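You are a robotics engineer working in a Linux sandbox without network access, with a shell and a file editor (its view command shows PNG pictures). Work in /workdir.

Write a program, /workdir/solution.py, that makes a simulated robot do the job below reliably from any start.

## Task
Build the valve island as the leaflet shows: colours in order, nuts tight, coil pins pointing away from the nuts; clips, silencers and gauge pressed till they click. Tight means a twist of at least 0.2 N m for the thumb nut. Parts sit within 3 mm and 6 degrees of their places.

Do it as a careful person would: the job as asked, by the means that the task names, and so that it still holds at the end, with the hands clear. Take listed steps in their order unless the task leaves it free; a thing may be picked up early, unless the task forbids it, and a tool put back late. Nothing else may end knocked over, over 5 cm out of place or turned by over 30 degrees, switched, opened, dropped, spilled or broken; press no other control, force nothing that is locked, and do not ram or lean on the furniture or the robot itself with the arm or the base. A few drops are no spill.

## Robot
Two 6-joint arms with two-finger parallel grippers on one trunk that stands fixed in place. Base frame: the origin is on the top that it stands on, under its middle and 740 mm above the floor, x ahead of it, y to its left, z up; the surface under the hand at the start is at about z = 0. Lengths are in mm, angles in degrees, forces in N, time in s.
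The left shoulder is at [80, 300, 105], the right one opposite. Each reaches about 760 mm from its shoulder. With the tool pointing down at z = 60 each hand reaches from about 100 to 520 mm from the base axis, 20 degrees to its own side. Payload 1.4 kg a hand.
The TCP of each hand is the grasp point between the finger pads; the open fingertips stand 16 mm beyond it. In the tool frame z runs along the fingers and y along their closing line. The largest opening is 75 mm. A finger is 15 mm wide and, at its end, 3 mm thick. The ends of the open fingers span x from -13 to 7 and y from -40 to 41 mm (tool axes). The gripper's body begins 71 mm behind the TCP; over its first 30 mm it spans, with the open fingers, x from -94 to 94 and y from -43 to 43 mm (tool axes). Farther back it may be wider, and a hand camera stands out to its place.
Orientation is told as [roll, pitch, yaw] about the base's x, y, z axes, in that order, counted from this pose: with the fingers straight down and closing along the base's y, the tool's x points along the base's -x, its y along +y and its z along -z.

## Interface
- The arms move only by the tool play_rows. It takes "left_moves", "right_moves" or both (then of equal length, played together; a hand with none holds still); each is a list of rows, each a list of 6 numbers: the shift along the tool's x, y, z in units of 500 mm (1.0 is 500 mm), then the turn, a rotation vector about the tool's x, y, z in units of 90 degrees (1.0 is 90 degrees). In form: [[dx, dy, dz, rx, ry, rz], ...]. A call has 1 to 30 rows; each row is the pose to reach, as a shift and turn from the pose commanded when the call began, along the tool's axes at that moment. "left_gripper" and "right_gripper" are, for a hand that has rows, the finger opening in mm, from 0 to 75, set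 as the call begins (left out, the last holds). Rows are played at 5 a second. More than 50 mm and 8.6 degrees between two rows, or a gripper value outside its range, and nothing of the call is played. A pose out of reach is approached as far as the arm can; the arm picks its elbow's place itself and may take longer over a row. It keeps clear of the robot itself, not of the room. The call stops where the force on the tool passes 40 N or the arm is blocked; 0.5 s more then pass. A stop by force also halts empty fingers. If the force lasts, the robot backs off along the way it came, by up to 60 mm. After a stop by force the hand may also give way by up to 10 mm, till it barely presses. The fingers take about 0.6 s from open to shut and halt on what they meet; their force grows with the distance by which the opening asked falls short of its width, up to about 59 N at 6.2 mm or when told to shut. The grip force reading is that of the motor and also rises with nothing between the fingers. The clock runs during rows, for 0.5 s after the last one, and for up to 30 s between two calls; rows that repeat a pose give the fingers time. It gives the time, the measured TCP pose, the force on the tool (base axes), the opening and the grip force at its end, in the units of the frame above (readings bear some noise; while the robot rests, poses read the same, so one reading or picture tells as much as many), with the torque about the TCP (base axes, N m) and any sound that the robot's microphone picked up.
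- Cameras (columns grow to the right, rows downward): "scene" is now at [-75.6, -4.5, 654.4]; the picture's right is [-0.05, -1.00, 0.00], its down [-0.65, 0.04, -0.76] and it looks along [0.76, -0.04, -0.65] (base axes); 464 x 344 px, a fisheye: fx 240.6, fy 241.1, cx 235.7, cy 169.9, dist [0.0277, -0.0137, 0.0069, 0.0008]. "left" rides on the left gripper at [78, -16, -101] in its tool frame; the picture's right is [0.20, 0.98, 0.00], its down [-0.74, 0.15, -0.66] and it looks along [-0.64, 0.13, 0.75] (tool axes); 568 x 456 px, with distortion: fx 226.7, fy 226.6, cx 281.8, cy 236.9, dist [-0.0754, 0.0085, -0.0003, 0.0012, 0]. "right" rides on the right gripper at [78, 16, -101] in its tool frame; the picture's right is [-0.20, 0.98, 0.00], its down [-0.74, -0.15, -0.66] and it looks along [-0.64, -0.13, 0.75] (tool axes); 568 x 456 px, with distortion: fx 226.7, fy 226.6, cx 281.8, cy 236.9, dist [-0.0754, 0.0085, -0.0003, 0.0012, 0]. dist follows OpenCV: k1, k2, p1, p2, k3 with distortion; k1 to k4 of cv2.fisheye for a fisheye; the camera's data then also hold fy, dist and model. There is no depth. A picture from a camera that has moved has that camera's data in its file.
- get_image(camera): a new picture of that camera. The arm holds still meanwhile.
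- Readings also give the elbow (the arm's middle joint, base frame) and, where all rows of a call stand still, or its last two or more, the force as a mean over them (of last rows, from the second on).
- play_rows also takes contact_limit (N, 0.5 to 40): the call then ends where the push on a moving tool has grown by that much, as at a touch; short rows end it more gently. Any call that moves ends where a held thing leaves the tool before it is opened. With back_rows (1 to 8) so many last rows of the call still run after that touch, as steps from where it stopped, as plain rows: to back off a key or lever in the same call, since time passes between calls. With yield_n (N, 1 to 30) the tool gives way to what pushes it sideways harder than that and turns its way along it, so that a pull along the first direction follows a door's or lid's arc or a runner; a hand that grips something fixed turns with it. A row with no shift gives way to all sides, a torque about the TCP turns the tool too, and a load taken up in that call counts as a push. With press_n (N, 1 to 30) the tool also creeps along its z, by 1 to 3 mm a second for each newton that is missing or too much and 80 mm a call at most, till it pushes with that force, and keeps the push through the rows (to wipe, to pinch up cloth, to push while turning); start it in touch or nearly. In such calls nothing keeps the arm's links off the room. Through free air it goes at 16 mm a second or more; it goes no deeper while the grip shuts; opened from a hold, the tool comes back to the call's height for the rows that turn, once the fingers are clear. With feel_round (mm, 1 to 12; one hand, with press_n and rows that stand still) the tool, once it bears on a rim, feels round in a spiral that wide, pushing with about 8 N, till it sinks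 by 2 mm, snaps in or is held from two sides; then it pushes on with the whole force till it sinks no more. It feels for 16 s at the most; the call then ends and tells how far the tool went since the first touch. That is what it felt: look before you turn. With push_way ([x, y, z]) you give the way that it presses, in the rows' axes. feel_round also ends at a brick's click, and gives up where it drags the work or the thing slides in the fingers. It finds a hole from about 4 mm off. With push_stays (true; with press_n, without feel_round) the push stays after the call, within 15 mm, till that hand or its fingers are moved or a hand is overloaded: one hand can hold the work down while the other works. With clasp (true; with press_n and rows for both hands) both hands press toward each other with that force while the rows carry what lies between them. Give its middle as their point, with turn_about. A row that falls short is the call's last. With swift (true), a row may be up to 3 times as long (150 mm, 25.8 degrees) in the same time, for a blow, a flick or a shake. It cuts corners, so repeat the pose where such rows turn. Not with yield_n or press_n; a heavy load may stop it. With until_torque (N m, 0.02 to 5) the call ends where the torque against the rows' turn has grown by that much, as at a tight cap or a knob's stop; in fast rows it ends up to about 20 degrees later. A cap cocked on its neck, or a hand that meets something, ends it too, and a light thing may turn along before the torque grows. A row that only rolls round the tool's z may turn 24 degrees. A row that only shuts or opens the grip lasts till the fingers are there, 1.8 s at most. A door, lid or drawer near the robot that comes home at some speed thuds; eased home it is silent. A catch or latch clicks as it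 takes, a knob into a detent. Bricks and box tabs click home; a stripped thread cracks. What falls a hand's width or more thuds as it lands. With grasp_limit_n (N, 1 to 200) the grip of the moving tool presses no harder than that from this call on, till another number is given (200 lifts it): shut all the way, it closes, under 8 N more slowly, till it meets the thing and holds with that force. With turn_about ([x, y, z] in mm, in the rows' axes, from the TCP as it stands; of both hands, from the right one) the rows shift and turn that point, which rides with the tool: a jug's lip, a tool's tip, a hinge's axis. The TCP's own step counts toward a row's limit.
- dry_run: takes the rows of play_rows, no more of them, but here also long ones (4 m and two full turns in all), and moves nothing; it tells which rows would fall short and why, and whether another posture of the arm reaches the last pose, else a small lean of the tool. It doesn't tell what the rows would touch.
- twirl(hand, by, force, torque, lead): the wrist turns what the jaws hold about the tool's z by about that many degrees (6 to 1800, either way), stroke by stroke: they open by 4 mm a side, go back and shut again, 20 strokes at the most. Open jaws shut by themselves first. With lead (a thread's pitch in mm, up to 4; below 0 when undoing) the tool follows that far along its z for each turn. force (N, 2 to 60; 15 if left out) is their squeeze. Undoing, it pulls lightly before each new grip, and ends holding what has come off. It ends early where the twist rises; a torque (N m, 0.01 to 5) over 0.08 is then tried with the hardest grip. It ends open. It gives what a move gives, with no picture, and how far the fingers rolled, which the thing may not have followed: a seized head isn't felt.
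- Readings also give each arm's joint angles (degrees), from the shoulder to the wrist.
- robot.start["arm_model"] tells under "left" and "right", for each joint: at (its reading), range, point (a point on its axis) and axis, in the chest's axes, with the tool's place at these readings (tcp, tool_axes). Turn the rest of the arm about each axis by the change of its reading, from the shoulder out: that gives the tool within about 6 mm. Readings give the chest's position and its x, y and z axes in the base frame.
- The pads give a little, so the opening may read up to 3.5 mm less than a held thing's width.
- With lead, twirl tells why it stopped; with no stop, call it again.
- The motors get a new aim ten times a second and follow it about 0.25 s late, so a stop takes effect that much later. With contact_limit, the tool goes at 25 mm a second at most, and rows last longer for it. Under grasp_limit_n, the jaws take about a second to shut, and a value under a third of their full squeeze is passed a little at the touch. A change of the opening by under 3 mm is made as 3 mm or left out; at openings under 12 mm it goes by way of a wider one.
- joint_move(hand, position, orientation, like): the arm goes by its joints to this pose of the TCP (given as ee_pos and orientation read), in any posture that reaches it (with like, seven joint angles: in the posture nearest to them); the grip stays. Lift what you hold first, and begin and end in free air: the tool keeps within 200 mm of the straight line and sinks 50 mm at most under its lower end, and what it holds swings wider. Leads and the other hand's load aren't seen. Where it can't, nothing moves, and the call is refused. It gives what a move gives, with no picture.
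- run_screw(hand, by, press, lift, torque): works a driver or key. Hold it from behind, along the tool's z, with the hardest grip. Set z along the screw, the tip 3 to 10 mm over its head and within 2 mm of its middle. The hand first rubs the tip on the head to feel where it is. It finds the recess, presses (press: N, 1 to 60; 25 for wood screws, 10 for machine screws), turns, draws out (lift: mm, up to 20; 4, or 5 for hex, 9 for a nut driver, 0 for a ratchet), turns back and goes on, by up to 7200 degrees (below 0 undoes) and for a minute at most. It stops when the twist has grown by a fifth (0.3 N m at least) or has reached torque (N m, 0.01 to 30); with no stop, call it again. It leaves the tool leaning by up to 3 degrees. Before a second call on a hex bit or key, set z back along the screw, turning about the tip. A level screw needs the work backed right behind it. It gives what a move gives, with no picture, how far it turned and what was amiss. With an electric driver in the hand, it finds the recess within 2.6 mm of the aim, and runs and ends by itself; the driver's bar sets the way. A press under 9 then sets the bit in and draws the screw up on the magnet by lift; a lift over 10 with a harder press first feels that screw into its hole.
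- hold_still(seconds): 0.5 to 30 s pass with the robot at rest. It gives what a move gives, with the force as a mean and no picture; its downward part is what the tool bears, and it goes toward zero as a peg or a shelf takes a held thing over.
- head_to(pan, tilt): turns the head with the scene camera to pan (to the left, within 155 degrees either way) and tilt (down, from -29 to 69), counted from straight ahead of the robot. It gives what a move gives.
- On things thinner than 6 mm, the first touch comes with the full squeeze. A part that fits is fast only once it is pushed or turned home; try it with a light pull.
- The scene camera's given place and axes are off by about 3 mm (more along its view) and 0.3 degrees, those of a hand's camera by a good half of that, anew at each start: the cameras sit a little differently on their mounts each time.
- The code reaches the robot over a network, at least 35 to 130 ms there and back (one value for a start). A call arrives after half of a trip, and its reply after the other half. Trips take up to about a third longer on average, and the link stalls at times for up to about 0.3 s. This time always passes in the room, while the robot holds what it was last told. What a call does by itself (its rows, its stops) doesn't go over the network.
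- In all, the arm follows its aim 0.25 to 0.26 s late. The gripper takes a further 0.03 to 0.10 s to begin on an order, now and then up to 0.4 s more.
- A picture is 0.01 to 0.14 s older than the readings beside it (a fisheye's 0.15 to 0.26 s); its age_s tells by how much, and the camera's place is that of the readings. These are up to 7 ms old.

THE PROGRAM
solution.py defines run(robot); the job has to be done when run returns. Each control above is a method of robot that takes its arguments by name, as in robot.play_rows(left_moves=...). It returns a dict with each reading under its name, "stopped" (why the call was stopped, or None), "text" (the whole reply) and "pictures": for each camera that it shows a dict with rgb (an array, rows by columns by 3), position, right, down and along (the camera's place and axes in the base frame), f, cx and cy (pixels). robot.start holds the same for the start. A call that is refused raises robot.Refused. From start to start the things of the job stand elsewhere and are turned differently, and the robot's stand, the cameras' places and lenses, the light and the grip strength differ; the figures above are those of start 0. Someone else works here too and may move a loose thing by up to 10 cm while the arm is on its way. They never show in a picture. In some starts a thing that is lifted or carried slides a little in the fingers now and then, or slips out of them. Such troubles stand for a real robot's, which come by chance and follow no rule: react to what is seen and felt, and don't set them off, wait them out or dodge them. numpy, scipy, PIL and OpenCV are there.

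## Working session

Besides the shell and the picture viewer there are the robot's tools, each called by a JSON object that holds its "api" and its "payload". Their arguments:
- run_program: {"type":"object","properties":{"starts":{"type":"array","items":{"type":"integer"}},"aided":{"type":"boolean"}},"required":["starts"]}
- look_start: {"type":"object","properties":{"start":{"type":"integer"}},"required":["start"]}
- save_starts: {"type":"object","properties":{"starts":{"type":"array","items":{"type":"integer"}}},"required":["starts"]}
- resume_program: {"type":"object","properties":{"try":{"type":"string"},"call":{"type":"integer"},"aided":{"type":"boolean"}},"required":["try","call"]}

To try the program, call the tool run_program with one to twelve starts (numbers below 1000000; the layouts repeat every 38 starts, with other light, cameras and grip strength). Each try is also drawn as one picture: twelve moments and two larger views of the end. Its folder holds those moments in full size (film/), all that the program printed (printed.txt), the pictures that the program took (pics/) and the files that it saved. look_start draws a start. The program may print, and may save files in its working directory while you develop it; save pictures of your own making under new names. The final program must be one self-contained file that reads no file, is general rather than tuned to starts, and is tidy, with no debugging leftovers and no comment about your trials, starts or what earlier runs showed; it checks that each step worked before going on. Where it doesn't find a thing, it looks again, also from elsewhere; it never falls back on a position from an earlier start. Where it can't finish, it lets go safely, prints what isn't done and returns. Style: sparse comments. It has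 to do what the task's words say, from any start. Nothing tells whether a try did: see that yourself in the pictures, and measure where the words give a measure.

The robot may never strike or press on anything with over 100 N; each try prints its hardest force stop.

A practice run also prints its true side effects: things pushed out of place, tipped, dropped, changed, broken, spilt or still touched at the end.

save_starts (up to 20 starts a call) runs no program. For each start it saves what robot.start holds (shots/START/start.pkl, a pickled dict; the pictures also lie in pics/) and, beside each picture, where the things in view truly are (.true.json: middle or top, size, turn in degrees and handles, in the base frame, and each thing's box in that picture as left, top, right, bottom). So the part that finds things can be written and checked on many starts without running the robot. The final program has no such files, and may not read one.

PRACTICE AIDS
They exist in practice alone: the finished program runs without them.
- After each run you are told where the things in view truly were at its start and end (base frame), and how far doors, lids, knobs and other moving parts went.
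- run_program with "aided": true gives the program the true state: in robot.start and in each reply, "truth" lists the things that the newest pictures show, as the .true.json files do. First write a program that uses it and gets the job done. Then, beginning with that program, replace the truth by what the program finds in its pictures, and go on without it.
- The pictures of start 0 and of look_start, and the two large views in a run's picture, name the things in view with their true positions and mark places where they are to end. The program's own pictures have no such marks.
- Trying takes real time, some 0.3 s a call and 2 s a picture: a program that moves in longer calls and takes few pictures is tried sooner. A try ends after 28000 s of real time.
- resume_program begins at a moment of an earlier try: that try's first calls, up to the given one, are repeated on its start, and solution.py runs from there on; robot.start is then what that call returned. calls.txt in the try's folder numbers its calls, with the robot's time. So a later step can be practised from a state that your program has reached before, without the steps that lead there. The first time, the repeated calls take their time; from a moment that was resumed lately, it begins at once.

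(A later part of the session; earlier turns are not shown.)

```bash
cd /workdir && cat src/l_handle.py; cat src/h_arm.py
```

```text
# ---------------------------------------------------------------- looking round, picking up, laying down

HEAD_POSES = ((28, 60), (-28, 60))
LESSONS = ((40, 0, -20), (-60, 55, -35), (-20, -55, -5), (80, -20, -45), (0, 25, -10), (0, 0, -30))
PATIENCE, NO_PLAN = 3800, 70


class Handler(World):
    def travel(self, arm, q, opening=None, settle=False, again=True):
        opening, arm.trim = arm.opening if opening is None else opening, np.zeros(6)
        router = Router(self, arm, opening if arm.part is None else arm.width)
        if arm.adrift:
            for path in router.ways_up(arm.q)[:1]:
                with contextlib.suppress(Shortfall):
                    if len(path) > 1:
                        arm.follow(path)
            arm.jump(arm.q)
        paths = router.route(arm.q, q)
        if len(paths) > 1 and len(paths[0]) > 1 and opening != arm.opening:
            arm.follow(paths.pop(0))
        if opening != arm.opening and max(path[:, 2].max() for path in paths) > FOLDED:
            arm.grip(opening)
        arm.follow(*paths, grip=None if opening == arm.opening else opening, settle=settle)
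        if again and norm(gap(arm.tcp, arm.frames(q)[6])[:3]) > (7.5 if settle else 16):
            arm.adrift = True
            self.travel(arm, q, opening, settle, False)

    def make_room(self, arm):
        if np.abs(arm.q - arm.park).max() > 8:
            self.travel(arm, arm.park)

    def look_at(self, arm, target, like=None, distance=245):
        """A picture of a point by a hand's camera; an empty hand opens for it."""
        if arm.time > PATIENCE:
            raise Unfinished('the job takes too long')
        self.make_room(arm.other)
        opening = 75.0 if arm.part is None else None
        for q in itertools.islice(Router(self, arm, opening or arm.width).lookouts(target, like, distance), 4):
            try:
                Router(self, arm, opening or arm.width).route(arm.q, q)
            except NoWay:
                continue
            self.travel(arm, q, opening)
            return arm.picture()
        raise NoWay(f'the {arm.name} hand gets no view')

    def prepare(self):
        """Finds the fixed things, parks the arms, and lets each hand learn its errors on the manifold."""
        for pose in ((), (0, 48), (25, 48), (-25, 48)):
            view = self.scene(*pose)
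            fit = find_manifold(view)
            if fit.score > 0.6:
                break
        else:
            raise Unfinished('the manifold was not found')
        self.origin = shift(*fit.pose[:2, 3]) @ rz(bearing(fit.pose[:3, 0]))
        views = [view] + [self.scene(*pose) for pose in HEAD_POSES]
        self.furnish(views)
        for view in views:
            self.sight_island(view)
            self.take_stock(view)
        for arm in self.arms:
            arm.park = self.parking(arm, 45)
        for arm in self.arms * 2:
            with contextlib.suppress(Trouble):
                self.make_room(arm)
        views += [self.scene(*pose) for pose in HEAD_POSES]
        self.furnish(views)
        for view in views[-2:]:
            self.take_stock(view)
        for arm in self.arms:
            self.calibrate(arm)

    def furnish(self, views):
        self.mat = find_mat(views)
        self.mat[0, 0] = max(self.mat[0, 0], -40)
        leaflet = max((find_leaflet(view, self.manifold) for view in views[::2]), key=lambda fit: fit.score)
        rail = max((find_rail(view) for view in views), key=lambda fit: fit.score)
        self.furniture = [(LEAFLET, leaflet.pose)] + [(RAIL, rail.pose)] * (rail.score > 0.6)

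    def parking(self, arm, outward):
        room = Room(self.solids())
        poses = [TUCKED + (arm.side * heading, 0, 0, 0, 0, 0) for heading in range(outward, -16, -15)]
        return next((q for q in poses if hand_clearance(arm, q, room, 75, enough=50) >= 45), poses[-1])

    def calibrate(self, arm):
        seen = 0
        for along, yaw, lean in LESSONS:
            target = apply(self.manifold, (0, 30 * arm.side + along, DECK))
            try:
                view = self.look_at(arm, target, rz(bearing(target - arm.foot) / 2 + yaw) @ ry(lean) @ DOWN, 270)
            except Trouble:
                continue
            self.sight_fingers(view)
            if self.sight_island(view):
                self.take_stock(view)
                seen += 1
            if seen == 4:
                return
        if seen < 2:
            raise Unfinished(f'the {arm.name} hand does not see the manifold')

    def search(self, kind):
        """Looks with the head, then with the hands wherever least has been seen, till a part of this kind shows."""
        self.unseen = np.maximum(self.unseen, 0.3)
        for outward in (45, 0):
            for arm in self.arms:
                self.travel(arm, self.parking(arm, outward))
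            for pose in HEAD_POSES:
                self.take_stock(self.scene(*pose))
            if self.candidates(kind, 0.4):
                return
        hidden = Room([solid for body in self.bodies() for solid in hull(*body)]).distances(SPOTS).min(0) < 15
        (near, far), (right, left) = self.mat
        open_spots = ((SPOTS[:, :2] > (near + 20, right + 50)) & (SPOTS[:, :2] < (far - 50, left))).all(1) & ~hidden
        open_spots &= np.min([norm(SPOTS[:, :2] - arm.foot[:2], axis=1) for arm in self.arms], 0) < 680
        first = [apply(self.manifold, (0, y, DECK)) for y in (0, -110, 110) if kind is self.dropped]
        for _ in range(30):
            target = first.pop(0) if first else self.least_seen(open_spots)
            with contextlib.suppress(Trouble):
                arm = min(self.arms, key=lambda a: norm(target - a.foot))
                self.take_stock(self.look_at(arm, target, distance=280), target, any_way=True)
            if self.candidates(kind, 0.35):
                return
        raise Unfinished(f'no {kind.name} was found')

    def least_seen(self, open_spots):
        """The middle of the patch where a part may best have been missed."""
        weights, patches = self.unseen * open_spots, norm(SPOTS[:, None] - SPOTS[None, ::2], axis=2) < 110
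        if self.last_seen is not None:
            weights *= 1 + 10 * (norm(SPOTS - self.last_seen, axis=1) < 160)
        patch = patches[:, (weights @ patches).argmax()]
        self.unseen[patch] *= 0.4
        return np.average(SPOTS, 0, weights * patch + 1e-9)

    def choose(self, seat, parts, ways):
        """The part that is easiest to take for a seat, and the plan for it."""
        options = []
        for way in ways:
            for part in parts:
                plan = Plan(self, part, seat, way)
                doubt = 20 * max(0.5 - part.quality, 0) + 4 * part.failures - 3 * bool(part.seen_by)
                options.append((min(plan.cost, NO_PLAN) + doubt, part, plan))
            if any(cost < (HAND_OVER + 3 if way == DIRECT else np.inf) and plan.pick for cost, _, plan in options):
                break
        return min(options, key=lambda option: option[0])[1:]

    def fetch(self, seat):
        """Gets a part into a hand, held so that it can go to its seat."""
        for _ in range(18):
            parts = self.candidates(seat.kind, 0.15)
            if not parts:
                self.search(seat.kind)
                continue
            parts = [part for part in parts if part.on_top and part.failures < 3] or parts
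            part, plan = self.choose(seat, parts, (DIRECT, DETOUR, ROUGH))
            if part.quality > 0.45:
                self.last_seen = part.centre
            if self.take(part, plan):
                if plan.next_rest is None:
                    return plan.place
                self.lay_down(plan.place, plan.next_rest)
        raise Trouble(f'no {seat.kind.name} could be picked up')

    def take(self, part, plan):
        """One step toward holding a part: a close look, clearing round it, or the pick. Tells if it is held."""
        arm = plan.pick.arm if plan.pick else min(self.arms, key=lambda a: norm(part.centre - a.foot))
        if arm not in part.seen_by:
            self.inspect(arm, part, plan.pick and plan.pick.tool)
        elif part.failures > 2.5 - (part.flat and plan.cost > 40) and part.quality > 0.4 and self.shove(arm, part):
            part.failures, part.seen_by = 0.5, ()
        elif plan.pick:
            return self.pick(part, plan.pick, plan.way == ROUGH)
        else:
            part.failures, part.seen_by = part.failures + 1, ()
            near = [p for p in self.loose if p is not part and norm(p.centre - part.centre) < 170]
            other = next((p for p in near if Plan(self, part, plan.seat, ROUGH, [p]).pick), None)
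            if other and part.failures < 4:
                self.set_aside(other)
        return False

    def shove(self, arm, part):
        """Slides a part that can't be gripped where it lies a little way with the shut fingers. Tells if it did."""
        self.make_room(arm.other)
        for T, stroke in itertools.islice(shoves(self, arm, part), 1):
            arm.misses.append(T)
            with contextlib.suppress(NoWay, Shortfall):
                self.travel(arm, arm.solve(arm.over(T, LIFT)), 0.0, settle=True)
                T = shift((self.refit(arm.picture(), part).pose - part.pose)[:3, 3] * (1, 1, 0)) @ T
                arm.follow(arm.line(T), speed=0.25, settle=True)
                arm.follow(arm.line(shift(stroke) @ T, arm.solve(T)), speed=0.1)
                part.pose = shift(0.85 * stroke) @ part.pose
                self.rise(arm, LIFT)
                return True
        return False

    def set_aside(self, part):
        """Moves a part to where it is easily reached."""
        seat, spot = next(seat for seat in SEATS[::-1] if seat.kind is part.kind), part.centre
        for _ in range(6):
            parts = [p for p in self.loose if p.kind is part.kind and norm(p.centre - spot) < 30]
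            if not parts:
                return
            part, plan = self.choose(seat, parts, (ASIDE, ROUGH))
            if plan.pick is None:
                return
            if self.take(part, plan):
                return self.lay_down(plan.place, plan.next_rest)

    def clear_ahead(self, seat):
        """Brings out the parts that the island would shut in once this seat is filled."""
        later = SEATS[SEATS.index(seat) + 1:]
        for part in list(self.loose):
            last = next((s for s in later[::-1] if s.kind is part.kind), None)
            if last and part in self.loose and part.quality > 0.4 and norm(part.centre - self.manifold[:3, 3]) < 330:
                gone = [p for p in self.loose if KINDS.index(p.kind) < KINDS.index(part.kind)]
                if Plan(self, part, last, DETOUR, gone, last.island).pick is None:
                    easy_now = Plan(self, part, last, DETOUR, gone).pick
                    if easy_now or not Plan(self, part, last, ROUGH, gone, last.island).pick:
                        self.set_aside(part)

    def inspect(self, arm, part, like):
        """Looks at a part and what lies round it from close by."""
        centre = part.centre
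        part.trust = 0.0
        try:
            view = self.look_at(arm, centre, like)
        except NoWay:
            part.seen_by, part.failures = {arm, *part.seen_by}, part.failures + 0.5
            self.refuted += [centre] * 3 * (part.quality < 0.5)
            return
        found = self.take_stock(view, centre, 140)
        there = [p for p in found if p.kind is part.kind and norm(p.centre - centre) < 30]
        if not any(p.quality > 0.83 for p in there):
            for doubtful in there:
                doubtful.trust = 0.0
            found += self.take_stock(view, centre, 25 if there else 140, any_way=True)
        self.inspected.append((part, view.pose[:3, 3]))
        for new in self.loose:
            before = [old for old, _ in self.inspected if norm(new.centre - old.centre) < 24]
            new.failures = max(old.failures for old in [new, *before])
            seen_by = {arm, *part.seen_by} if part in before else {arm}
            new.seen_by = seen_by if new in found and norm(new.centre - centre) < 60 else ()
        if part in self.loose:
            self.loose.remove(part)
        if not any(p.kind is part.kind and norm(p.centre - centre) < 30 for p in self.loose):
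            self.refuted.append(centre)

    def grasp(self, part, stance, rough=False):
        """Shuts the fingers on a part after a last look at it. Tells if they hold it."""
        arm = stance.arm
        self.make_room(arm.other)
        try:
            self.travel(arm, arm.solve(arm.over(stance.tool, LIFT, True)), stance.opening, settle=True)
        except (NoWay, Shortfall):
            part.failures += 0.5
            return False
        fit = self.refit(arm.picture(), part)
        part.seen_by = ()
        if fit.score < max(0.66 - 0.1 * part.failures, 0.4) or norm(fit.pose[:3, 3] - part.pose[:3, 3]) > 10:
            part.failures += 0.5
            return False
        T = fit.pose @ inv(part.pose) @ stance.tool
        part.pose, part.failures = fit.pose, part.failures + 1
        above = arm.line(arm.over(T, LIFT - 8, True))
        with contextlib.suppress(Shortfall):
            arm.follow(above, arm.line(shift(0, 0, 1) @ T, above[-1]), speed=0.35, settle=True)
            arm.settle(T, 1.8, 3)
        off = gap(arm.tcp, T)
        if norm(off[:3]) < 7:
            arm.grip(0, 200 if stance.proper else 22)
        loose = rough or not stance.proper
        widest = min(stance.width + 2.5 + 20 * loose, stance.opening - 2)
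        if not max(stance.width - 4.5 - 12 * loose, 4) < arm.width < widest:
            self.let_go(arm, stance.opening)
            return False
        arm.part, arm.in_hand = part, nudge(np.eye(4), off * (1, 0, 1, 0, 1, 0)) @ inv(stance.grip)
        arm.held_width = arm.width
        return True

    def pick(self, part, stance, rough):
        stance.arm.misses.append(stance.tool)
        if not self.grasp(part, stance, rough):
            return False
        stance.arm.misses.pop()
        self.loose.remove(part)
        self.inspected, self.last_seen = [], None
        self.rise(stance.arm, LIFT)
        return True

    def rise(self, arm, height):
        """Goes straight up, or at the end of the reach up and a little inward."""
        arm.trim, inward = np.zeros(6), unit((arm.foot - arm.tcp[:3, 3]) * (1, 1, 0))
        for pull in (0, 0.3, 1):
            path = arm.line(shift(height * pull * inward) @ arm.over(arm.tcp, height))
            leeway = arm.leeway(path, arm.width)
            path = path[np.minimum.accumulate(leeway) > min(leeway[0] - 1, -2)]
            if len(path) > 0.5 * len(leeway) + 0.5:
                return arm.follow(path, speed=0.4)

    def let_go(self, arm, opening, lift=LIFT):
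        arm.part = None
        arm.grip(opening)
        self.rise(arm, lift)

    def lay_down(self, stance, rest):
        arm, part = stance.arm, stance.arm.part
        self.travel(arm, arm.solve(shift(0, 0, LIFT) @ stance.tool), settle=True)
        self.sight_held(arm.picture())
        T = stance.part_pose @ inv(arm.in_hand)
        if not arm.holds:
            raise Trouble(f'the {part.kind.name} slipped out')
        if not (arm.leeway(arm.solve(T)) > 0 and (LOW_POINTS @ T[2] > LOW_MARGINS - 2.5).all()):
            T = stance.tool
            T[2, 3] -= min(apply(T @ arm.in_hand, part.kind.shape.rims[:, 0])[:, 2].min(), (LOW_POINTS @ T[2]).min())
        arm.follow(arm.line(shift(0, 0, 4) @ T), speed=0.35, settle=True)
        q = arm.solve(T)
        arm.play(arm.shaken(q + arm.give(q, -2 * EZ), (1.0, 0.75)))
        self.loose.append(Part(part.kind, rest, stance.part_pose))
        self.let_go(arm, stance.opening)

    def put_away(self, arm):
        """Lays down a part however it lies in the fingers."""
        part, room, options = arm.part, self.room_for(arm, FINISHED), []
        part.pose, opening = arm.tcp @ arm.in_hand, min(arm.width + 22, 75)
        axes = slice(2, 3) if part.kind.turned else slice(0, 3)
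        spots = free_spots(self, room, part)
        for lean, yaw, spot in itertools.product(range(-50, 41, 5), range(-120, 121, 40), spots):
            T = shift(spot) @ rz(bearing(spot - arm.foot) + yaw) @ ry(lean) @ DOWN
            pose = T @ arm.in_hand
            tilts = [norm(pose[2, axes] - rest[2, axes]) + 0.03 * k for k, rest in enumerate(part.kind.rests)]
            if part.kind.turned and abs(pose[2, 2]) > 0.7:
                tilts = np.add(tilts, norm(pose[2, :2]))
            up = -apply(pose, part.kind.shape.rims[::3, 0])[:, 2].min()
            extra = max((LOW_MARGINS - LOW_POINTS @ T[2]).max() - up, 0)
            cost = 30 * min(tilts) + extra + abs(lean + 10) / 20 + abs(yaw) / 80 + norm(spot - arm.foot) / 150
            options.append((cost, int(np.argmin(tilts)), shift(0, 0, up + extra) @ T))
        for _, rest, T in sorted(options, key=lambda option: option[0]):
            qs = arm.solve(np.array([T, shift(0, 0, LIFT) @ T]))
            if arm.leeway(qs).min() > 3 and all(hand_clearance(arm, q, room, opening) > 5 for q in qs):
                return self.lay_down(Stance(arm, T @ arm.in_hand, inv(arm.in_hand), arm.width, opening), rest)
        raise Trouble(f'no place is free for the {part.kind.name}')


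# ---------------------------------------------------------------- what the readings miss

OFFSET, SAG, SLACK, MOUNT, BASE = np.split(np.arange(24), [6, 9, 15, 21])
SCENE, PLACE = 48 + np.arange(6), 54 + np.arange(3)
SLACK_SPREAD = np.array([0.18, 0.11, 0.11, 0.15, 0.18, 0.18])


class Errors:
    """A Kalman filter: each arm's joint offsets, sag, slack, camera mount and base, the scene camera, the manifold."""

    def __init__(self):
        arm = np.r_[0.6, 0.7, 0.7, 2.5, 2, 2, 0.04, 0.08, 0.2, SLACK_SPREAD, 1.3, 1.3, 3, 0.2, 0.2, 0.2, 12, 7, 3]
        self.x = np.zeros(57)
        self.P = np.diag(np.r_[arm, arm, 2.5, 2.5, 5, 0.3, 0.3, 0.3, 15, 15, 1.5] ** 2)

    def loosen(self, which, kept):
        """Slack changes as the joints move."""
        self.x[which] *= kept
        self.P[which] *= kept
        self.P[:, which] *= kept
        self.P[which, which] += (1 - kept ** 2) * SLACK_SPREAD ** 2

    def expect(self, seen, which, spread):
        """How a pose seen(x) in a camera changes with the state, and its covariance."""
        H, base = np.zeros((6, len(self.x))), seen(self.x)
        for k in which:
            H[:, k] = gap(base, seen(self.x + 0.01 * (np.arange(len(self.x)) == k))) * 100
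        return H, H @ self.P @ H.T + np.diag(np.square(spread))

    def learn(self, H, before, step, after):
        gain = self.P @ H.T @ np.linalg.inv(before)
        self.x = self.x + gain @ step
        self.P = self.P - gain @ (before - after) @ gain.T


def weight_torques(q):
    """What the arm's weight puts on shoulder, elbow and wrist, in N m."""
    frames = chain(np.zeros(3), q)
    out = np.array([f[:3, 3] @ frames[0][:3, 0] for f in frames]) / 100
    centres = np.array([(out[1] + out[2]) / 2, (out[2] + out[3]) / 2, 0.8 * out[4] + 0.2 * out[6]])
    masses = np.array([1.5, 1.0, 1.4])
    return np.array([masses[k:] @ (centres[k:] - out[k + 1]) for k in range(3)])


# ---------------------------------------------------------------- the arms

FRICTION = np.array([0.5, 1.27, 1.25, 1.42, 1.2, 1.0])
DROOP = np.array([0.0, 0.21, 0.1, 0.12, 0.0, 0.0])
STIFFNESS = np.radians([80, 80, 80, 10, 10, 10])
QUIET_SHAKE = np.array([1, 1, -1, 1, -1, -1])
ROW_UNITS = np.array([500, 500, 500, 90, 90, 90])
FOLDED = 112


class Trouble(Exception):
    """A step didn't work and is to be tried afresh."""


class Shortfall(Trouble):
    """The arm stopped short of a pose."""


class NoWay(Trouble):
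    """The arm can't get to where it is wanted."""


class Unfinished(Exception):
    """The job can't go on."""


class Arm:
    """Poses and joint angles here are the estimated true ones, except for `reading`, `aim` and commands."""

    def __init__(self, robot, name, errors):
        self.robot, self.name, self.errors = robot, name, errors
        self.side, self.first = (1, 0) if name == 'left' else (-1, 24)
        self.foot = np.array([60.0, 300.0 * self.side, 105.0])
        self.reading, self.other, self.trim, self.snapped = None, None, np.zeros(6), False
        self.read(robot.start)
        self.lose_aim()
        self.opening = self.width
        self.mount = inv(chain(self.foot, self.reading)[6]) @ View(robot.start['pictures'][name]).pose
        self.part, self.in_hand, self.held_width, self.park = None, None, None, None
        self.misses, self.idle_twists = [], [0.15]

    def read(self, reply):
        self.note(pose_from(reply[self.name + '_ee_pos'], reply[self.name + '_orientation']))
        self.time, self.width = reply['time'], float(reply[self.name + '_width'])
        self.twist, self.joints = reply[self.name + '_wrist_torque'][2], list(reply[self.name + '_joint angles'])
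        self.snapped |= any(line.startswith('heard') and ('snap' in line or 'click' in line)
                            for line in reply['text'].splitlines())

    def lose_aim(self):
        """At the start and after any stop, the commanded pose is only known to be near the measured one."""
        self.aim, self.adrift = chain(self.foot, self.reading)[6], True

    def note(self, T):
        q = solve_joints(self.foot, T)
        if self.reading is not None:
            self.errors.loosen(self.first + SLACK, np.exp(-np.abs(q - self.reading).max() / 8))
        self.reading = q

    def fault(self, q, x=None):
        x = (self.errors.x if x is None else x)[self.first:]
        return x[OFFSET] + x[SLACK] + np.r_[0, (x[SAG] + (0.06, 0.13, 0.15)) * weight_torques(q), 0, 0]

    @property
    def q(self):
        return self.reading + self.fault(self.reading)

    @property
    def tcp(self):
        return self.tool(self.errors.x)

    def tool(self, x):
        return chain(self.foot + x[self.first + BASE], self.reading + self.fault(self.reading, x))[6]

    def camera(self, x):
        return nudge(self.tool(x) @ self.mount, x[self.first + MOUNT])

    def frames(self, q):
        return chain(self.foot + self.errors.x[self.first + BASE], q)

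    def solve(self, T):
        return solve_joints(self.foot + self.errors.x[self.first + BASE], T)

    def leeway(self, q, opening=75):
        """Degrees left to the nearest joint limit, or till the folded arm would meet itself."""
        both = np.stack([q, q - self.errors.x[self.first + OFFSET]])
        left = np.nan_to_num(np.minimum(both - LOWEST, HIGHEST - both).min(-1), nan=-99.0)
        folded = (both[..., 2] > FOLDED) & (left > -5)
        if folded.any():
            left[folded] = np.minimum(left[folded], own_clearance(self.side, both[folded], opening) / 2 - 2)
        return left.min(0)

    def over(self, T, height, reaching=False):
        """Poses from which the hand comes down to these; aslant next to the robot itself and when reaching far."""
        spot, closing, raised = T[..., :3, 3] * (1, 1, 0), T[..., :3, 1], T.copy()
        outward = spot - self.foot * (1, 1, 0)
        distance = norm(outward, axis=-1)
        share = np.clip((140 - distance) / 60, 0, 1) - reaching * np.clip((distance - 590) / 45, 0, 1)
        slant = unit(outward) * share[..., None]
        slant += unit(spot) * np.clip((115 - norm(spot, axis=-1, keepdims=True)) / 35, 0, 1)
        slant -= closing * (closing * slant).sum(-1, keepdims=True)
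        raised[..., :3, 3] += np.asarray(height)[..., None] * (EZ + slant)
        return raised

    def missed(self, T):
        """How often a step has failed from about these poses."""
        offs = [(inv(miss) @ T - np.eye(4))[:, :3] for miss in self.misses]
        return sum((norm(off[..., 3], axis=1) < 25) & (norm(off[..., :3], axis=(1, 2)) < 0.3) for off in offs)

    def load(self):
        return [] if self.part is None else [(self.part.kind.shape, self.tcp @ self.in_hand)]

    def picture(self):
        view = View(self.robot.get_image(camera=self.name)['pictures'][self.name])
        self.note(view.pose @ inv(self.mount))
        view.blind[322:] = 1
        view.camera, view.states, view.arm = self.camera, self.first + np.arange(24), self
        view.pose = self.camera(self.errors.x)
        return view

    def command(self, q):
        return q - self.fault(q - self.fault(q)) - DROOP + self.trim

    def jump(self, q):
        """Goes by the joints, which also tells where the command stands."""
        self.trim = np.zeros(6)
        T = chain(self.foot, np.clip(self.command(q), LOWEST + 1, HIGHEST - 1))[6]
        try:
            reply = self.robot.joint_move(hand=self.name, position=T[:3, 3].tolist(), orientation=orientation_of(T),
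                                          like=self.joints)
        except self.robot.Refused:
            return
        self.aim, self.adrift = T, False
        self.heed(reply)

    def heed(self, reply):
        self.read(reply)
        if reply['stopped']:
            self.lose_aim()
            self.other.lose_aim()
            raise Trouble(reply['stopped'])
        if 'out of reach' in reply['text']:
            self.lose_aim()
            raise Shortfall(f'the {self.name} arm fell short')

    def play(self, commands, grip=None, **options):
        """Plays joint commands, five a second."""
        if not np.isfinite(commands).all():
            raise Trouble('a pose is out of reach')
        poses, commands = [self.aim], np.clip(commands, LOWEST + 0.4, HIGHEST - 0.4)
        opening = self.width if grip is None else max(grip, 20)
        for _ in range(10 * (commands[:, 2].max() > FOLDED)):
            commands[:, 2] -= 0.4 * (own_clearance(self.side, commands, opening) < 5)
        for q in commands:
            step = gap(poses[-1], chain(self.foot, q)[6])
            count = int(max(norm(step[:3]) / 49, norm(step[3:]) / 8.4) / (3 if options.get('swift') else 1)) + 1
            poses += [nudge(poses[-1], step * k / count) for k in range(1, count + 1)]
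        if grip is not None:
            self.opening = options[self.name + '_gripper'] = float(np.clip(grip, 0, 75))
        for k in range(0, len(poses) - 1, 30):
            rows = [(gap(poses[k], T) / ROW_UNITS).tolist() for T in poses[k + 1:k + 31]]
            self.heed(self.robot.play_rows(**{self.name + '_moves': rows}, **options))
        self.aim = poses[-1]

    def line(self, T, q=None):
        """Joint angles along a straight line to T."""
        A = self.tcp if q is None else self.frames(q)[6]
        step = gap(A, T)
        count = int(max(norm(step[:3]) / 10, norm(step[3:]) / 4)) + 1
        return self.solve(np.array([nudge(A, step * k / count) for k in range(count + 1)]))

    def paced(self, path, speed):
        """A path as rows that start and stop gently."""
        leeway = self.leeway(path, 0)
        if not np.isfinite(path).all() or leeway.min() < min(leeway[0] - 1.5, -3):
            raise Trouble('a pose is out of reach')
        poses = [self.frames(q)[6] for q in path]
        steps = np.array([gap(a, b) for a, b in zip(poses, poses[1:])])
        way = np.r_[0, np.cumsum(np.maximum(norm(steps[:, :3], axis=1) / 44, norm(steps[:, 3:], axis=1) / 7.5) + 1e-6)]
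        count = int(way[-1] / speed + 2.3)
        pace = np.minimum(np.minimum(np.arange(count) + 0.6, count - 0.65 - np.arange(count)) / 1.4, 1)
        at = np.cumsum(pace) / pace.sum() * way[-1]
        return list(np.array([np.interp(at, way, column) for column in path.T]).T)

    def led(self, rows):
        """Commands that run ahead of each joint by its friction."""
        out, lead, last = [], np.zeros(6), self.q
        for q in rows:
            lead = np.clip(lead + (q - last) * 8, -1, 1)
            out.append(self.command(q) + lead * FRICTION)
            last = q
        return out

    def shaken(self, q, sizes=(1.5, 1.25, 1.0, 0.75)):
        """A dying shake of the joints, which frees them and hardly moves the TCP."""
        centre, swings = self.command(q), np.repeat([(-1) ** k * size for k, size in enumerate(sizes)], 2)
        return [centre + size * FRICTION * QUIET_SHAKE for size in swings] + [centre]

    def follow(self, *paths, speed=1.0, grip=None, settle=False):
        rows = [q for path in paths if len(path) > 1 for q in self.paced(path, speed)]
        self.play(self.led(rows) + (self.shaken(rows[-1]) if settle else []), grip)
        if settle:
            self.learn_trim(rows[-1])

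    def learn_trim(self, q):
        self.trim = np.clip(self.trim + 0.6 * np.clip(q - self.q, -0.8, 0.8), -1.5, 1.5)

    def settle(self, T, sideways, upward, tries=2):
        q = self.solve(T)
        for _ in range(tries):
            off = (self.tcp - T)[:3, 3]
            if norm(off[:2]) < sideways and abs(off[2]) < upward:
                break
            self.play(self.shaken(q))
            self.learn_trim(q)

    def give(self, q, force, point=(0, 0, 0), torque=(0, 0, 0)):
        """How far to command beyond q for a push (base axes) at a point of the tool."""
        frames = self.frames(q)
        torque = np.array(torque) + np.cross(frames[6][:3, :3] @ point, force) / 1000
        return jacobian(frames).T @ np.r_[np.degrees(force) / 1000, torque] / STIFFNESS

    def grip(self, width, force=200):
        self.play([self.command(self.q)] * (3 if force > 60 else 6), width, grasp_limit_n=force)

    @property
    def holds(self):
        return self.part is not None and self.width > max(self.held_width - 14, 4)
```

```bash
cd /workdir && cat src/k_plan.py; head -16 runs/021_start66/trace.txt | cut -c1-200; cut -c1-200 runs/021_start202/trace.txt | head -50
```

```text
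# ---------------------------------------------------------------- choosing grips

LIFT, HAND_OVER = 36.0, 9.0
DIRECT, DETOUR, ASIDE, ROUGH = range(4)
LOW_POINTS = np.array([(6.3, 0, TIP, 1), (-6.6, 0, TIP, 1), (-48, 0, -34, 1), (-92, 0, -64, 1), (84, 0, -108, 1)])
LOW_MARGINS = np.array([1.5, 1.5, 5, 9, 32])
BULK = np.array([(0, 0, 5, 6), (-20, 0, -35, 20), (-70, 0, -86, 30), (-44, 0, -150, 46), (84, 0, -108, 25)])
GUARD = Room([post((0, 0, -20), (0, 0, 62), 56)])
TILTS = np.array([0, -5, 5, -10, 10, -15, 15, -20, 20])


class Stance:
    """A hand on a part that is at a certain pose."""

    def __init__(self, arm, part_pose, grip, width, opening, proper=True):
        self.arm, self.part_pose, self.grip, self.width, self.opening = arm, part_pose, grip, width, opening
        self.tool, self.proper = part_pose @ grip, proper


@functools.lru_cache(maxsize=None)
def grips(kind):
    """Poses of the tool on a part, the widths there, how much each is disliked, if it does for fitting, and
    the grips that differ from it only by a small lean."""
    out, own, numbers = [], Room(hull(kind.shape, np.eye(4))), {}
    for rank, (point, closing, width, depth) in enumerate(kind.holds):
        for flip, lean in itertools.product((0,) if kind.turned else (0, 180), range(-180, 180, 5)):
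            G = shift(point) @ swing(EY, closing) @ ry(lean) @ rz(flip) @ DOWN @ shift(0, 0, -depth)
            if own.clearance([moved(G, balls) for balls in hand_balls(0, width + 4)]) > 0.3:
                numbers[rank, flip, lean] = len(out)
                out.append((G, width, 1.5 * rank ** 2, closing is kind.holds[0][1]))
    alike = [[numbers.get((rank, flip, wrap(lean + tilt)), k) for tilt in TILTS]
             for (rank, flip, lean), k in numbers.items()]
    return [np.array(column) for column in (*zip(*out), alike)]


def hand_clearance(arm, q, room, width, load=(), enough=15.0):
    frames = arm.frames(q)
    if norm(frames[6][:2, 3]) < 130:
        # the robot keeps the fingers off its stand by its own readings
        as_read = chain(arm.foot, q - arm.fault(q))[6]
        enough = GUARD.clearance([moved(as_read, hand_balls(arm.side, round(width))[0])], enough)
    groups = [moved(frames[6], balls) for balls in (*hand_balls(arm.side, round(width)), *load)]
    return room.clearance(groups + [arm_balls(frames) + [0, 0, 0, 6]], enough)


def spun(kind, pose, rough=False):
    """Poses that are alike to the hand. rough: also askew, for a part that can't be reached squarely."""
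    standing = kind.turned and abs(pose[2, 2]) > 0.9
    poses = [pose @ rz(a) for a in range(0, 360, 15 if standing else 180 if kind.turned else 360)]
    if not rough:
        return poses
    point, centre = shift(kind.holds[0][0]), shift(apply(pose, kind.shape.middle))
    if standing:
        return poses + [shift(0, 0, 3.5) @ T @ point @ rx(a) @ inv(point) for a in (-14, 14) for T in poses]
    return [centre @ rz(a) @ inv(centre) @ T for a in (0, -12, 12, -24, 24, -36, 36) for T in poses]


def eased(world, part, by):
    """A shift of the aim for a part that is hard to get: away from what it lies next to, or nearer the arm."""
    steps = by * np.array([rz(a)[:3, 0] for a in range(0, 360, 15)])
    space = Room([solid for body in world.bodies() for solid in hull(*body)]).distances(part.centre + steps).min(0)
    reach = np.min([norm(part.centre + steps - arm.foot, axis=1) for arm in world.arms], 0)
    return shift(steps[reach.argmin()] if reach.min() > 620 else steps[space.argmax()] * (space.min() < 30))


def free_spots(world, room, part):
    """Open places on the mat: some that both hands reach, and one near the part."""
    (_, far), (right, left) = world.mat
    x, y = SPOTS[:, 0], SPOTS[:, 1]
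    spots = SPOTS[(x > 120) & (x < far - 150) & (y > right + 120) & (y < left - 80) & (world.unseen < 0.5)]
    space = np.minimum(room.distances(spots + 8 * EZ).min(0), room.distances(spots + 50 * EZ).min(0))
    space = np.minimum(space - part.kind.shape.radius, 45)
    reach = np.array([norm(spots[:, :2] - arm.foot[:2], axis=1) for arm in world.arms])
    awkward = [np.maximum(reach.max(0) - 340, 0)] * 2 + [np.abs(r - 300) / 2 for r in reach]
    out = []
    for cost in awkward:
        worth = space - 0.25 * cost - 0.02 * norm(spots - part.centre, axis=1) - 1e3 * (space < 12)
        for spot in out:
            worth -= 30 * (norm(spots - spot, axis=1) < 60)
        if len(spots) and worth.max() > -500:
            out.append(spots[worth.argmax()])
    return out


class Plan:
    """The easiest way for a part to its seat.

    way: DIRECT, DETOUR (it may be laid down on the way), ASIDE (it must be), ROUGH (and may be taken askew).
    Tables run over arm, state (0: as it lies, 1: seated, others: laid down), pose in that state, and grip.
    """

    def __init__(self, world, part, seat, way, without=(), island=None):
        self.world, self.kind, self.seat, self.way = world, part.kind, seat, way
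        self.daring = (way == ROUGH) * (1.7 + min(part.failures, 4))
        ignored = [p for p in world.doubtful if p is not part] if way == ROUGH else [part]
        stages = [world.solids([*ignored, *without], island),
                  world.solids([part, *without], seat.island), world.solids([part, *without], FINISHED)]
        parked = [arm_solids(arm.frames(arm.park)) for arm in world.arms[::-1]]
        self.rooms = [[Room(solids + other) for solids in stages] for other in parked]
        lying = eased(world, part, 3.5) @ part.pose if way == ROUGH else part.pose
        states = [(lying, part.rest, 0), (world.manifold @ seat.pose, 0, 0)]
        if way != DIRECT:
            states += [(shift(spot) @ rz(yaw) @ rest, k, HAND_OVER + 5 * (k > 0))
                       for spot in free_spots(world, Room(stages[2]), part) for k, rest in enumerate(part.kind.rests)
                       for yaw in part.kind.yaws(k, 30) if k == 0 or part.rest > 0 and np.abs(rest[2, :3]).max() > 0.99]
        poses, self.rests, self.tolls = (np.array(column) for column in zip(*states))
        poses = [spun(part.kind, pose, way == ROUGH and k == 0) for k, pose in enumerate(poses)]
        self.poses = np.array([row + [np.zeros((4, 4))] * (max(map(len, poses)) - len(row)) for row in poses])
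        self.lifts = np.where(np.arange(len(poses)) == 1, seat.travel + 8, LIFT)
        self.costs, self.openings = self.first_costs(min(part.bottom, 0)), {}
        self.costs[[arm not in part.seen_by for arm in world.arms], 0] += 1.0
        self.costs[:, 0] += (way == ROUGH) * np.linspace(0, 6, self.poses.shape[1])[:, None]
        self.cost, self.pick, self.place, self.next_rest = np.inf, None, None, None
        for _ in range(5000):
            cost, keys = self.cheapest()
            unchecked = [key for key in keys if key not in self.openings]
            if not unchecked and keys:
                self.cost, self.pick, self.place = cost, self.stance(keys[0]), self.stance(keys[1])
                self.next_rest = None if keys[1][1] == 1 else self.rests[keys[1][1]]
            if not unchecked:
                break
            self.check(unchecked[0])

    def first_costs(self, floor):
        G, widths, dislike, proper, _ = grips(self.kind)
        T = self.poses[:, :, None] @ G
        lean = np.degrees(np.arcsin(np.clip(T[..., 2, 0], -1, 1)))
        heights = T[..., 2, :] @ LOW_POINTS.T - (np.abs(T[..., 2, 1]) * (widths / 2 + 6))[..., None]
        heights[0] += self.daring * np.array([0, 0, 0.5, 1.5, 1]) - floor
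        ok = (T[..., 2, 2] < -0.4) & (np.abs(T[..., 2, 1]) < 0.26) & (heights > LOW_MARGINS).all(-1)
        ok[1] &= proper & (lean[1] > self.seat.leans[0] - 1) & (lean[1] < self.seat.leans[1] + 1)
        costs, state = np.full((2, *ok.shape), np.inf), np.nonzero(ok)[0]
        T, lean, opening = T[ok], lean[ok], widths[0] + (7 if self.daring else 13)
        for cost, arm in zip(costs, self.world.arms):
            q, raised = arm.solve(T), arm.solve(arm.over(T, self.lifts[state], state == 0))
            leeway = np.minimum(arm.leeway(q, opening), arm.leeway(raised, opening) + 1)
            strain = (np.abs(q[:, 4]) / 60 + np.abs(q[:, 5]) / 150 + np.maximum(q[:, 1] - 20, 0) / 25
                      + 12 / np.maximum(leeway, 1) + np.maximum(1 - leeway, 0) * 3 + np.abs(lean + 10) / 20)
            cost[ok] = np.where(leeway > 3 - self.daring * (state == 0), strain + 4 * arm.missed(T), np.inf)
        return costs + dislike / 2

    def cheapest(self):
        best, alike = self.costs.min(2), grips(self.kind)[4]
        tilted = best[:, 2:, alike] + np.abs(TILTS) / 2.5
        holding, lying, laying = [best[:, 1]], [], tilted.min(3)
        for _ in range(3 * (len(self.tolls) > 2)):
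            lying.append((best[:, 2:] + holding[-1][:, None]).min((0, 2)) + self.tolls[2:])
            laid = (laying + lying[-1][:, None]).min(1)
            holding.append(np.minimum(best[:, 1], laid))
        if self.way >= ASIDE:
            holding[-1] = laid if lying else holding[-1] + np.inf
        total, keys, state = (best[:, 0] + holding[-1]).min(), [], 0
        while np.isfinite(total) and state != 1:
            hold = holding.pop()
            arm, grip = np.unravel_index((best[:, state] + hold).argmin(), hold.shape)
            keys.append((arm, state, self.costs[arm, state, :, grip].argmin(), grip))
            if hold[arm, grip] == best[arm, 1, grip]:
                state = 1
            else:
                state = 2 + (laying[arm, :, grip] + lying.pop()).argmin()
                grip = alike[grip, tilted[arm, state - 2, grip].argmin()]
            keys.append((arm, state, self.costs[arm, state, :, grip].argmin(), grip))
        return total, keys

    def stance(self, key):
        grip, width, _, proper, _ = (column[key[3]] for column in grips(self.kind))
        return Stance(self.world.arms[key[0]], self.poses[key[1:3]], grip, width, self.openings.get(key), proper)

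    def check(self, key):
        stance, best, state = self.stance(key), np.inf, min(key[1], 2)
        self.openings[key], rough = None, self.way == ROUGH and state == 0
        arm, lift = stance.arm, self.lifts[key[1]]
        qs = arm.solve(np.array([arm.over(stance.tool, share * lift, state == 0) for share in (0, 0.5, 1)]))
        for extra, cost in ((16, 0), (9, 1)) if state == 1 else ((22 + 12 * rough, 0), (13 + 7 * rough, 1.5), (7, 6)):
            least, opening = 2 - 2.5 * rough, min(stance.width + extra, 75)
            leeway = arm.leeway(qs, opening).min()
            space = 9.0 - 99 * (leeway < 2 - rough * self.daring)
            for q in qs:
                if space >= least:
                    space = hand_clearance(arm, q, self.rooms[key[0]][state], opening, enough=space)
            total = cost + 0.5 * (9 - space) + 3 * max(1 - leeway, 0)
            if space >= least and total < best:
                best, self.openings[key] = total, opening
            if best < cost + 1.5:
                break
        self.costs[key] += best


def shoves(world, arm, part):
    """Strokes of the shut fingers that bring a part into the open, the best first: tool pose, and the way it goes.

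    They push it from behind, or press lightly on a flat one and draw it along.
    """
    solids = world.solids([part, *world.doubtful]) + arm_solids(arm.other.frames(arm.other.park))
    beside, whole = Room(solids), Room(solids + hull(*part.body))
    spots, centre = apply(part.pose, part.kind.shape.rims[::3, 0]), part.centre
    angles = np.array(list(itertools.product(range(0, 360, 10), range(-50, 51, 10), range(-48, 49, 12))))
    turns = np.array([rz(yaw) @ ry(lean) @ rx(roll) @ DOWN @ shift(0, 0, -TIP) for yaw, lean, roll in angles])
    on_top = eased(world, part, 5.5) @ shift(*centre[:2], spots[:, 2].max() - 5) @ turns
    on_top[:, :3, 3] += np.einsum('kij,kj->ki', turns[:, :3, :2], np.clip(8 * turns[:, 2, :2], -1, 1) * (6.5, 2.9))
    least, now, options = min(beside.distances(spots + EZ).min() - 1, 0.5), norm((centre - arm.foot)[:2]), []
    for way, length, drawn in itertools.product((rz(a)[:3, 0] for a in range(0, 360, 15)), (55, 30), {0, part.flat}):
        end = centre + length * way
        swept = np.concatenate([spots + share * length * way for share in (0.3, 0.6, 1)])
        reach = norm((end - arm.foot)[:2])
        if (beside.distances(swept + EZ).min() < least or not min(now + 15, 130) < reach < max(now - 15, 540)
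                or (end[:2] < world.mat[:, 0] + 30).any()):
            continue
        worth = min(beside.distances(end[None]).min(), 60) - 0.4 * abs(reach - 300) - 15 * drawn
        start = centre + (((spots - centre) @ way).min() - 11) * way + (part.bottom + 6 - centre[2]) * EZ
        T, stroke = on_top if drawn else shift(start) @ turns, (length + 6) * way
        done = shift(stroke) @ T
        qs = arm.solve(np.array([arm.over(T, LIFT), T, shift(stroke / 2) @ T, done, arm.over(done, LIFT)]))
        leeway = arm.leeway(qs, 0).min(0) - 99 * (T[:, 2] @ LOW_POINTS.T < LOW_MARGINS).any(1)
        ease = np.minimum(leeway, 8) * 3 - np.abs(angles[:, 1:]).sum(1) / 10 - 15 * arm.missed(T)
        rooms = [whole, beside if drawn else whole] + [beside] * 3
        fair = (k for k in np.argsort(-ease) if leeway[k] > -0.7 and beside.clearance([moved(T[k], BULK)]) > 0)
        options += [(worth + ease[k], zip(qs[:, k], rooms), T[k], stroke) for k in itertools.islice(fair, 40)]
    for _, stages, T, stroke in sorted(options, key=lambda option: -option[0]):
        if all(hand_clearance(arm, q, room, 0) > 1.5 for q, room in stages):
            yield T, stroke


# ---------------------------------------------------------------- finding a way

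TUCKED = np.array([0, -10, 85, 70, 0, 0.0])
BENCH, UNKNOWN_THINGS = (slab((-300, 900), (-1200, 1200), (-50, top)) for top in (0, 70))


def joint_line(a, b):
    return np.linspace(a, b, int(np.abs((b - a) / (2, 2, 2, 3, 3, 4)).max()) + 2)


class Router:
    """Ways for one arm as it is now. Long moves stay above anything that may lie unseen on the bench."""

    def __init__(self, world, arm, opening):
        solids = world.solids() + arm_solids(arm.other.frames(arm.other.q))
        self.arm, self.opening, self.bodies, self.inspected = arm, opening, world.bodies(), world.inspected
        self.low, self.high = Room(solids + [BENCH]), Room(solids + [UNKNOWN_THINGS])
        self.load = []
        if arm.part is not None:
            spots = arm.part.kind.shape.rims[::5, 0]
            self.load = [np.c_[apply(arm.in_hand, spots), np.zeros(len(spots))]]

    def space(self, q, room):
        return hand_clearance(self.arm, q, room, self.opening, self.load)

    def clear(self, path, room, least):
        leeway = self.arm.leeway(path, self.opening)
        if leeway.min() < min(leeway[0], 1) - 1:
            return False
        return all(self.space(q, room) >= least for k in (2, 0, 1, 3) for q in path[k::4])

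    def ways_up(self, q):
        """Short paths from q to where there is room all round."""
        least, T = min(self.space(q, self.low), 9) - 2, self.arm.frames(q)[6]
        inward, ahead = unit((self.arm.foot - T[:3, 3]) * (1, 1, 0)), unit(T[:3, 3] * (1, 1, 0))
        pulls = [pull * inward for pull in (0, 45, 110, -50)] + [70 * ahead]
        paths = [q[None]] + [self.arm.line(shift(rise * EZ + pull) @ T, q) for pull in pulls for rise in (30, 60, 100)]
        paths += [joint_line(q, np.r_[q[0], TUCKED[1:5], q[5]])]
        good = (p for p in paths if self.arm.leeway(p[-1]) > -1 and self.space(p[-1], self.high) >= 14
                and self.clear(p, self.low, least))
        return list(itertools.islice(good, 3)) or self.climb(q, least)

    def climb(self, q, least):
        """Feels a way out of a tight place, step by step."""
        path, steps = [q], np.random.default_rng(0).normal(size=(40, 6)) * (1.5, 1.5, 2, 3, 3, 4)
        for _ in range(16):
            options = [p for p in path[-1] + steps
                       if self.arm.leeway(p, self.opening) > 0 and self.space(p, self.low) >= least]
            if options:
                path.append(max(options, key=lambda p: self.space(p, self.high) + 0.5 * self.space(p, self.low)))
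            if self.space(path[-1], self.high) >= 14:
                return [np.array(path)]
        return []

    def route(self, start, goal):
        """Paths that lead from start to goal one after another."""
        step = gap(self.arm.frames(start)[6], self.arm.frames(goal)[6])
        if norm(step[:3]) < 150 and norm(step[3:]) < 50:
            path = self.arm.line(self.arm.frames(goal)[6], start)
            if self.clear(path, self.low, min(self.space(start, self.low), self.space(goal, self.low), 11) - 1.5):
                return [path]
        pairs = list(itertools.product(self.ways_up(start), self.ways_up(goal)))
        tucked = [np.r_[q[0], TUCKED[1:5], q[5]] for q in (start, goal)]
        between = (tucked[0] + tucked[1]) / 2
        vias = [[], [between], tucked[:1], tucked[1:], tucked, [TUCKED], [between * (1, 1, 1, 1, 1, 0)],
                [tucked[0] * (0, 1, 1, 1, 1, 1), TUCKED], [tucked[0], TUCKED, tucked[1]]]
        for via, (up, down) in itertools.product(vias, pairs):
            stops = [up[-1], *via, down[-1]]
            paths = [joint_line(a, b) for a, b in zip(stops, stops[1:])]
            if all(self.clear(path, self.high, 12) for path in paths):
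                return [up, *paths, down[::-1]]
        park = self.arm.park
        if start is not park and goal is not park:
            return self.route(start, park) + self.route(park, goal)
        raise NoWay(f'no free way for the {self.arm.name} arm')

    def lookouts(self, target, like=None, distance=245):
        """Joint angles from which the hand's camera sees a point, the best first: from a new side, without glare."""
        arm = self.arm
        heading = bearing(target - arm.foot)
        like = rz(heading) @ ry(-15) @ DOWN if like is None else shift(-like[:3, 3]) @ like
        turns = np.array([like] + [rz(heading + yaw) @ ry(lean) @ DOWN
                                   for yaw in range(-140, 141, 20) for lean in range(-50, 41, 10)])
        sights = list(itertools.product((0, -25, 30, 70, 140), (0, -0.17, 0.17, -0.35, 0.35)))
        rays = [unit(np.array([-0.3 if abs(aside) > 0.3 else -0.53, 0.07 * arm.side + aside, 0.845])) * (distance + far)
                for far, aside in sights]
        backs = [shift(-arm.mount[:3, 3] - ray) for ray in rays]
        T = (shift(target) @ turns[:, None] @ np.array(backs)).reshape(-1, 4, 4)
        costs = np.add.outer([norm(turn_of(inv(like) @ R)) / 20 for R in turns],
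                             [abs(far) / 35 + 30 * aside ** 2 + 3 * abs(aside) for far, aside in sights]).ravel()
        q, eyes = arm.solve(T), T[:, :3] @ arm.mount[:, 3]
        sides = unit(eyes - target)
        costs += np.interp(sides[:, 2], (0.92, GLARE), (0, 4))
        for part, eye in self.inspected:
            costs += 2 * (norm(part.centre - target) < 30) * (sides @ unit(eye - target) > 0.96)
        fair = np.flatnonzero((arm.leeway(q) > 2) & (T[:, 2] @ LOW_POINTS.T > LOW_MARGINS + 82).all(1))
        demands = ((5, 6), (12, 50)) if target[2] < 25 else ((12, 50),)
        for (ring, depth), k in itertools.product(demands, fair[costs[fair].argsort()][:400]):
            ways = target + ring * np.array([EX, -EX, EY, -EY]) - eyes[k]
            plain = (cast(self.bodies, eyes[k], unit(ways))[0] > norm(ways, axis=1) - depth).all()
            if plain and self.space(q[k], self.high) >= 14:
                yield q[k]
19 #7  jump left
23 #9  jump right
94 #34 prepared [346.0 -243.4] 17 weak []
94 #34 layout 28
94 #34  +search silencer
153 #59  inspect right silencer [642.9 -504.2] ['silencer r0 0.74']
153 #59  +set_aside green coil
163 #61  inspect right green coil [511.5 -500.2] ['green coil r0 0.80']
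180 #67  grasp ok right lean -15 w 27.7 28.0 41.0  fit 0.84 [-0.8 -0.6 -0.6] off [0.4 -0.0 0.4]
198 #75  laid [231.1 -546.5] 0
203 #78  inspect right silencer [643.5 -504.3] ['silencer r0 0.78']
212 #80  grasp FAIL right lean -45 w 51.5 17.6 51.6 ROUGH fit 0.15 [-1.0 -2.3 2.0] off 
215 #82  inspect right silencer [664.1 -507.3] ['silencer r0 0.70']
223 #85  jump right
227 #87 ODD Traceback (most recent call last):
  File "solution.py", line 2548, in g
14 #7  jump left
17 #9  jump right
82 #34 prepared [299.1 -192.5] 19 weak []
82 #34 layout 12
89 #36  inspect right clip [2.2 -355.3] ['black coil r4 0.23', 'clip r0 0.85']
93 #38  inspect right clip [8.4 -355.6] ['clip r0 0.58']
99 #40  inspect right clip [8.4 -356.2] ['clip r0 0.90']
99 #40  +shove right
111 #44   > right hand : row 2 (row 2: the arm would meet the robot's body; short by 5.0 mm 
115 #46  jump right
119 #49  inspect right clip [7.2 -355.7] ['clip r0 0.96']
119 #49  +shove right
132 #53   > right hand : row 4 (row 4: the arm would meet the robot's body; short by 13.0 mm
138 #55  jump right
143 #58  inspect right clip [7.3 -356.0] ['clip r0 0.81']
143 #58  +shove right
162 #63   > right hand : row 3 (row 3: the arm would meet the robot's body; short by 7.0 mm 
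166 #65  jump right
186 #74  grasp FAIL right lean 24 w 54.0 20 54 ROUGH fit 0.77 [-0.1 2.1 0.6] off 
189 #77  inspect right clip [7.2 -356.8] ['clip r0 0.78']
189 #77  +shove right
200 #81   > right hand : row 3 (row 3: the arm would meet the robot's body; short by 10.0 mm
205 #83  jump right
222 #90  grasp ok right lean 24 w 17.3 20 54 ROUGH fit 0.75 [0.4 2.4 0.5] off [-4.3 0.0 -3.6]
223 #91   > stopped in row 1 (right hand): the held thing left the tool; the commanded pose 
223 #91 TROUBLE stopped in row 1 (right hand): the held thing left the tool; heed<play<follow<rise<pick<take<fetch
223 #91  +recover 
227 #94  jump right
242 #98  +relocate 
244 #101  +search clip
246 #102  jump left
261 #112  inspect right clip [12.7 -356.9] ['black coil r4 0.24', 'clip r0 0.79']
267 #114  inspect right clip [17.1 -357.0] ['clip r0 0.57']
272 #116  inspect right clip [18.1 -357.1] ['clip r0 0.82']
272 #116  +shove right
283 #118  inspect right clip [17.8 -357.8] ['clip r0 0.81']
283 #118  +shove right
298 #120  inspect right clip [14.7 -361.7] ['clip r0 0.53']
298 #120  +shove right
308 #122  inspect right clip [16.5 -359.9] ['black coil r2 0.36', 'clip r0 0.75']
308 #122  +shove right
308 #122 TROUBLE the job takes too long look_at<inspect
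```

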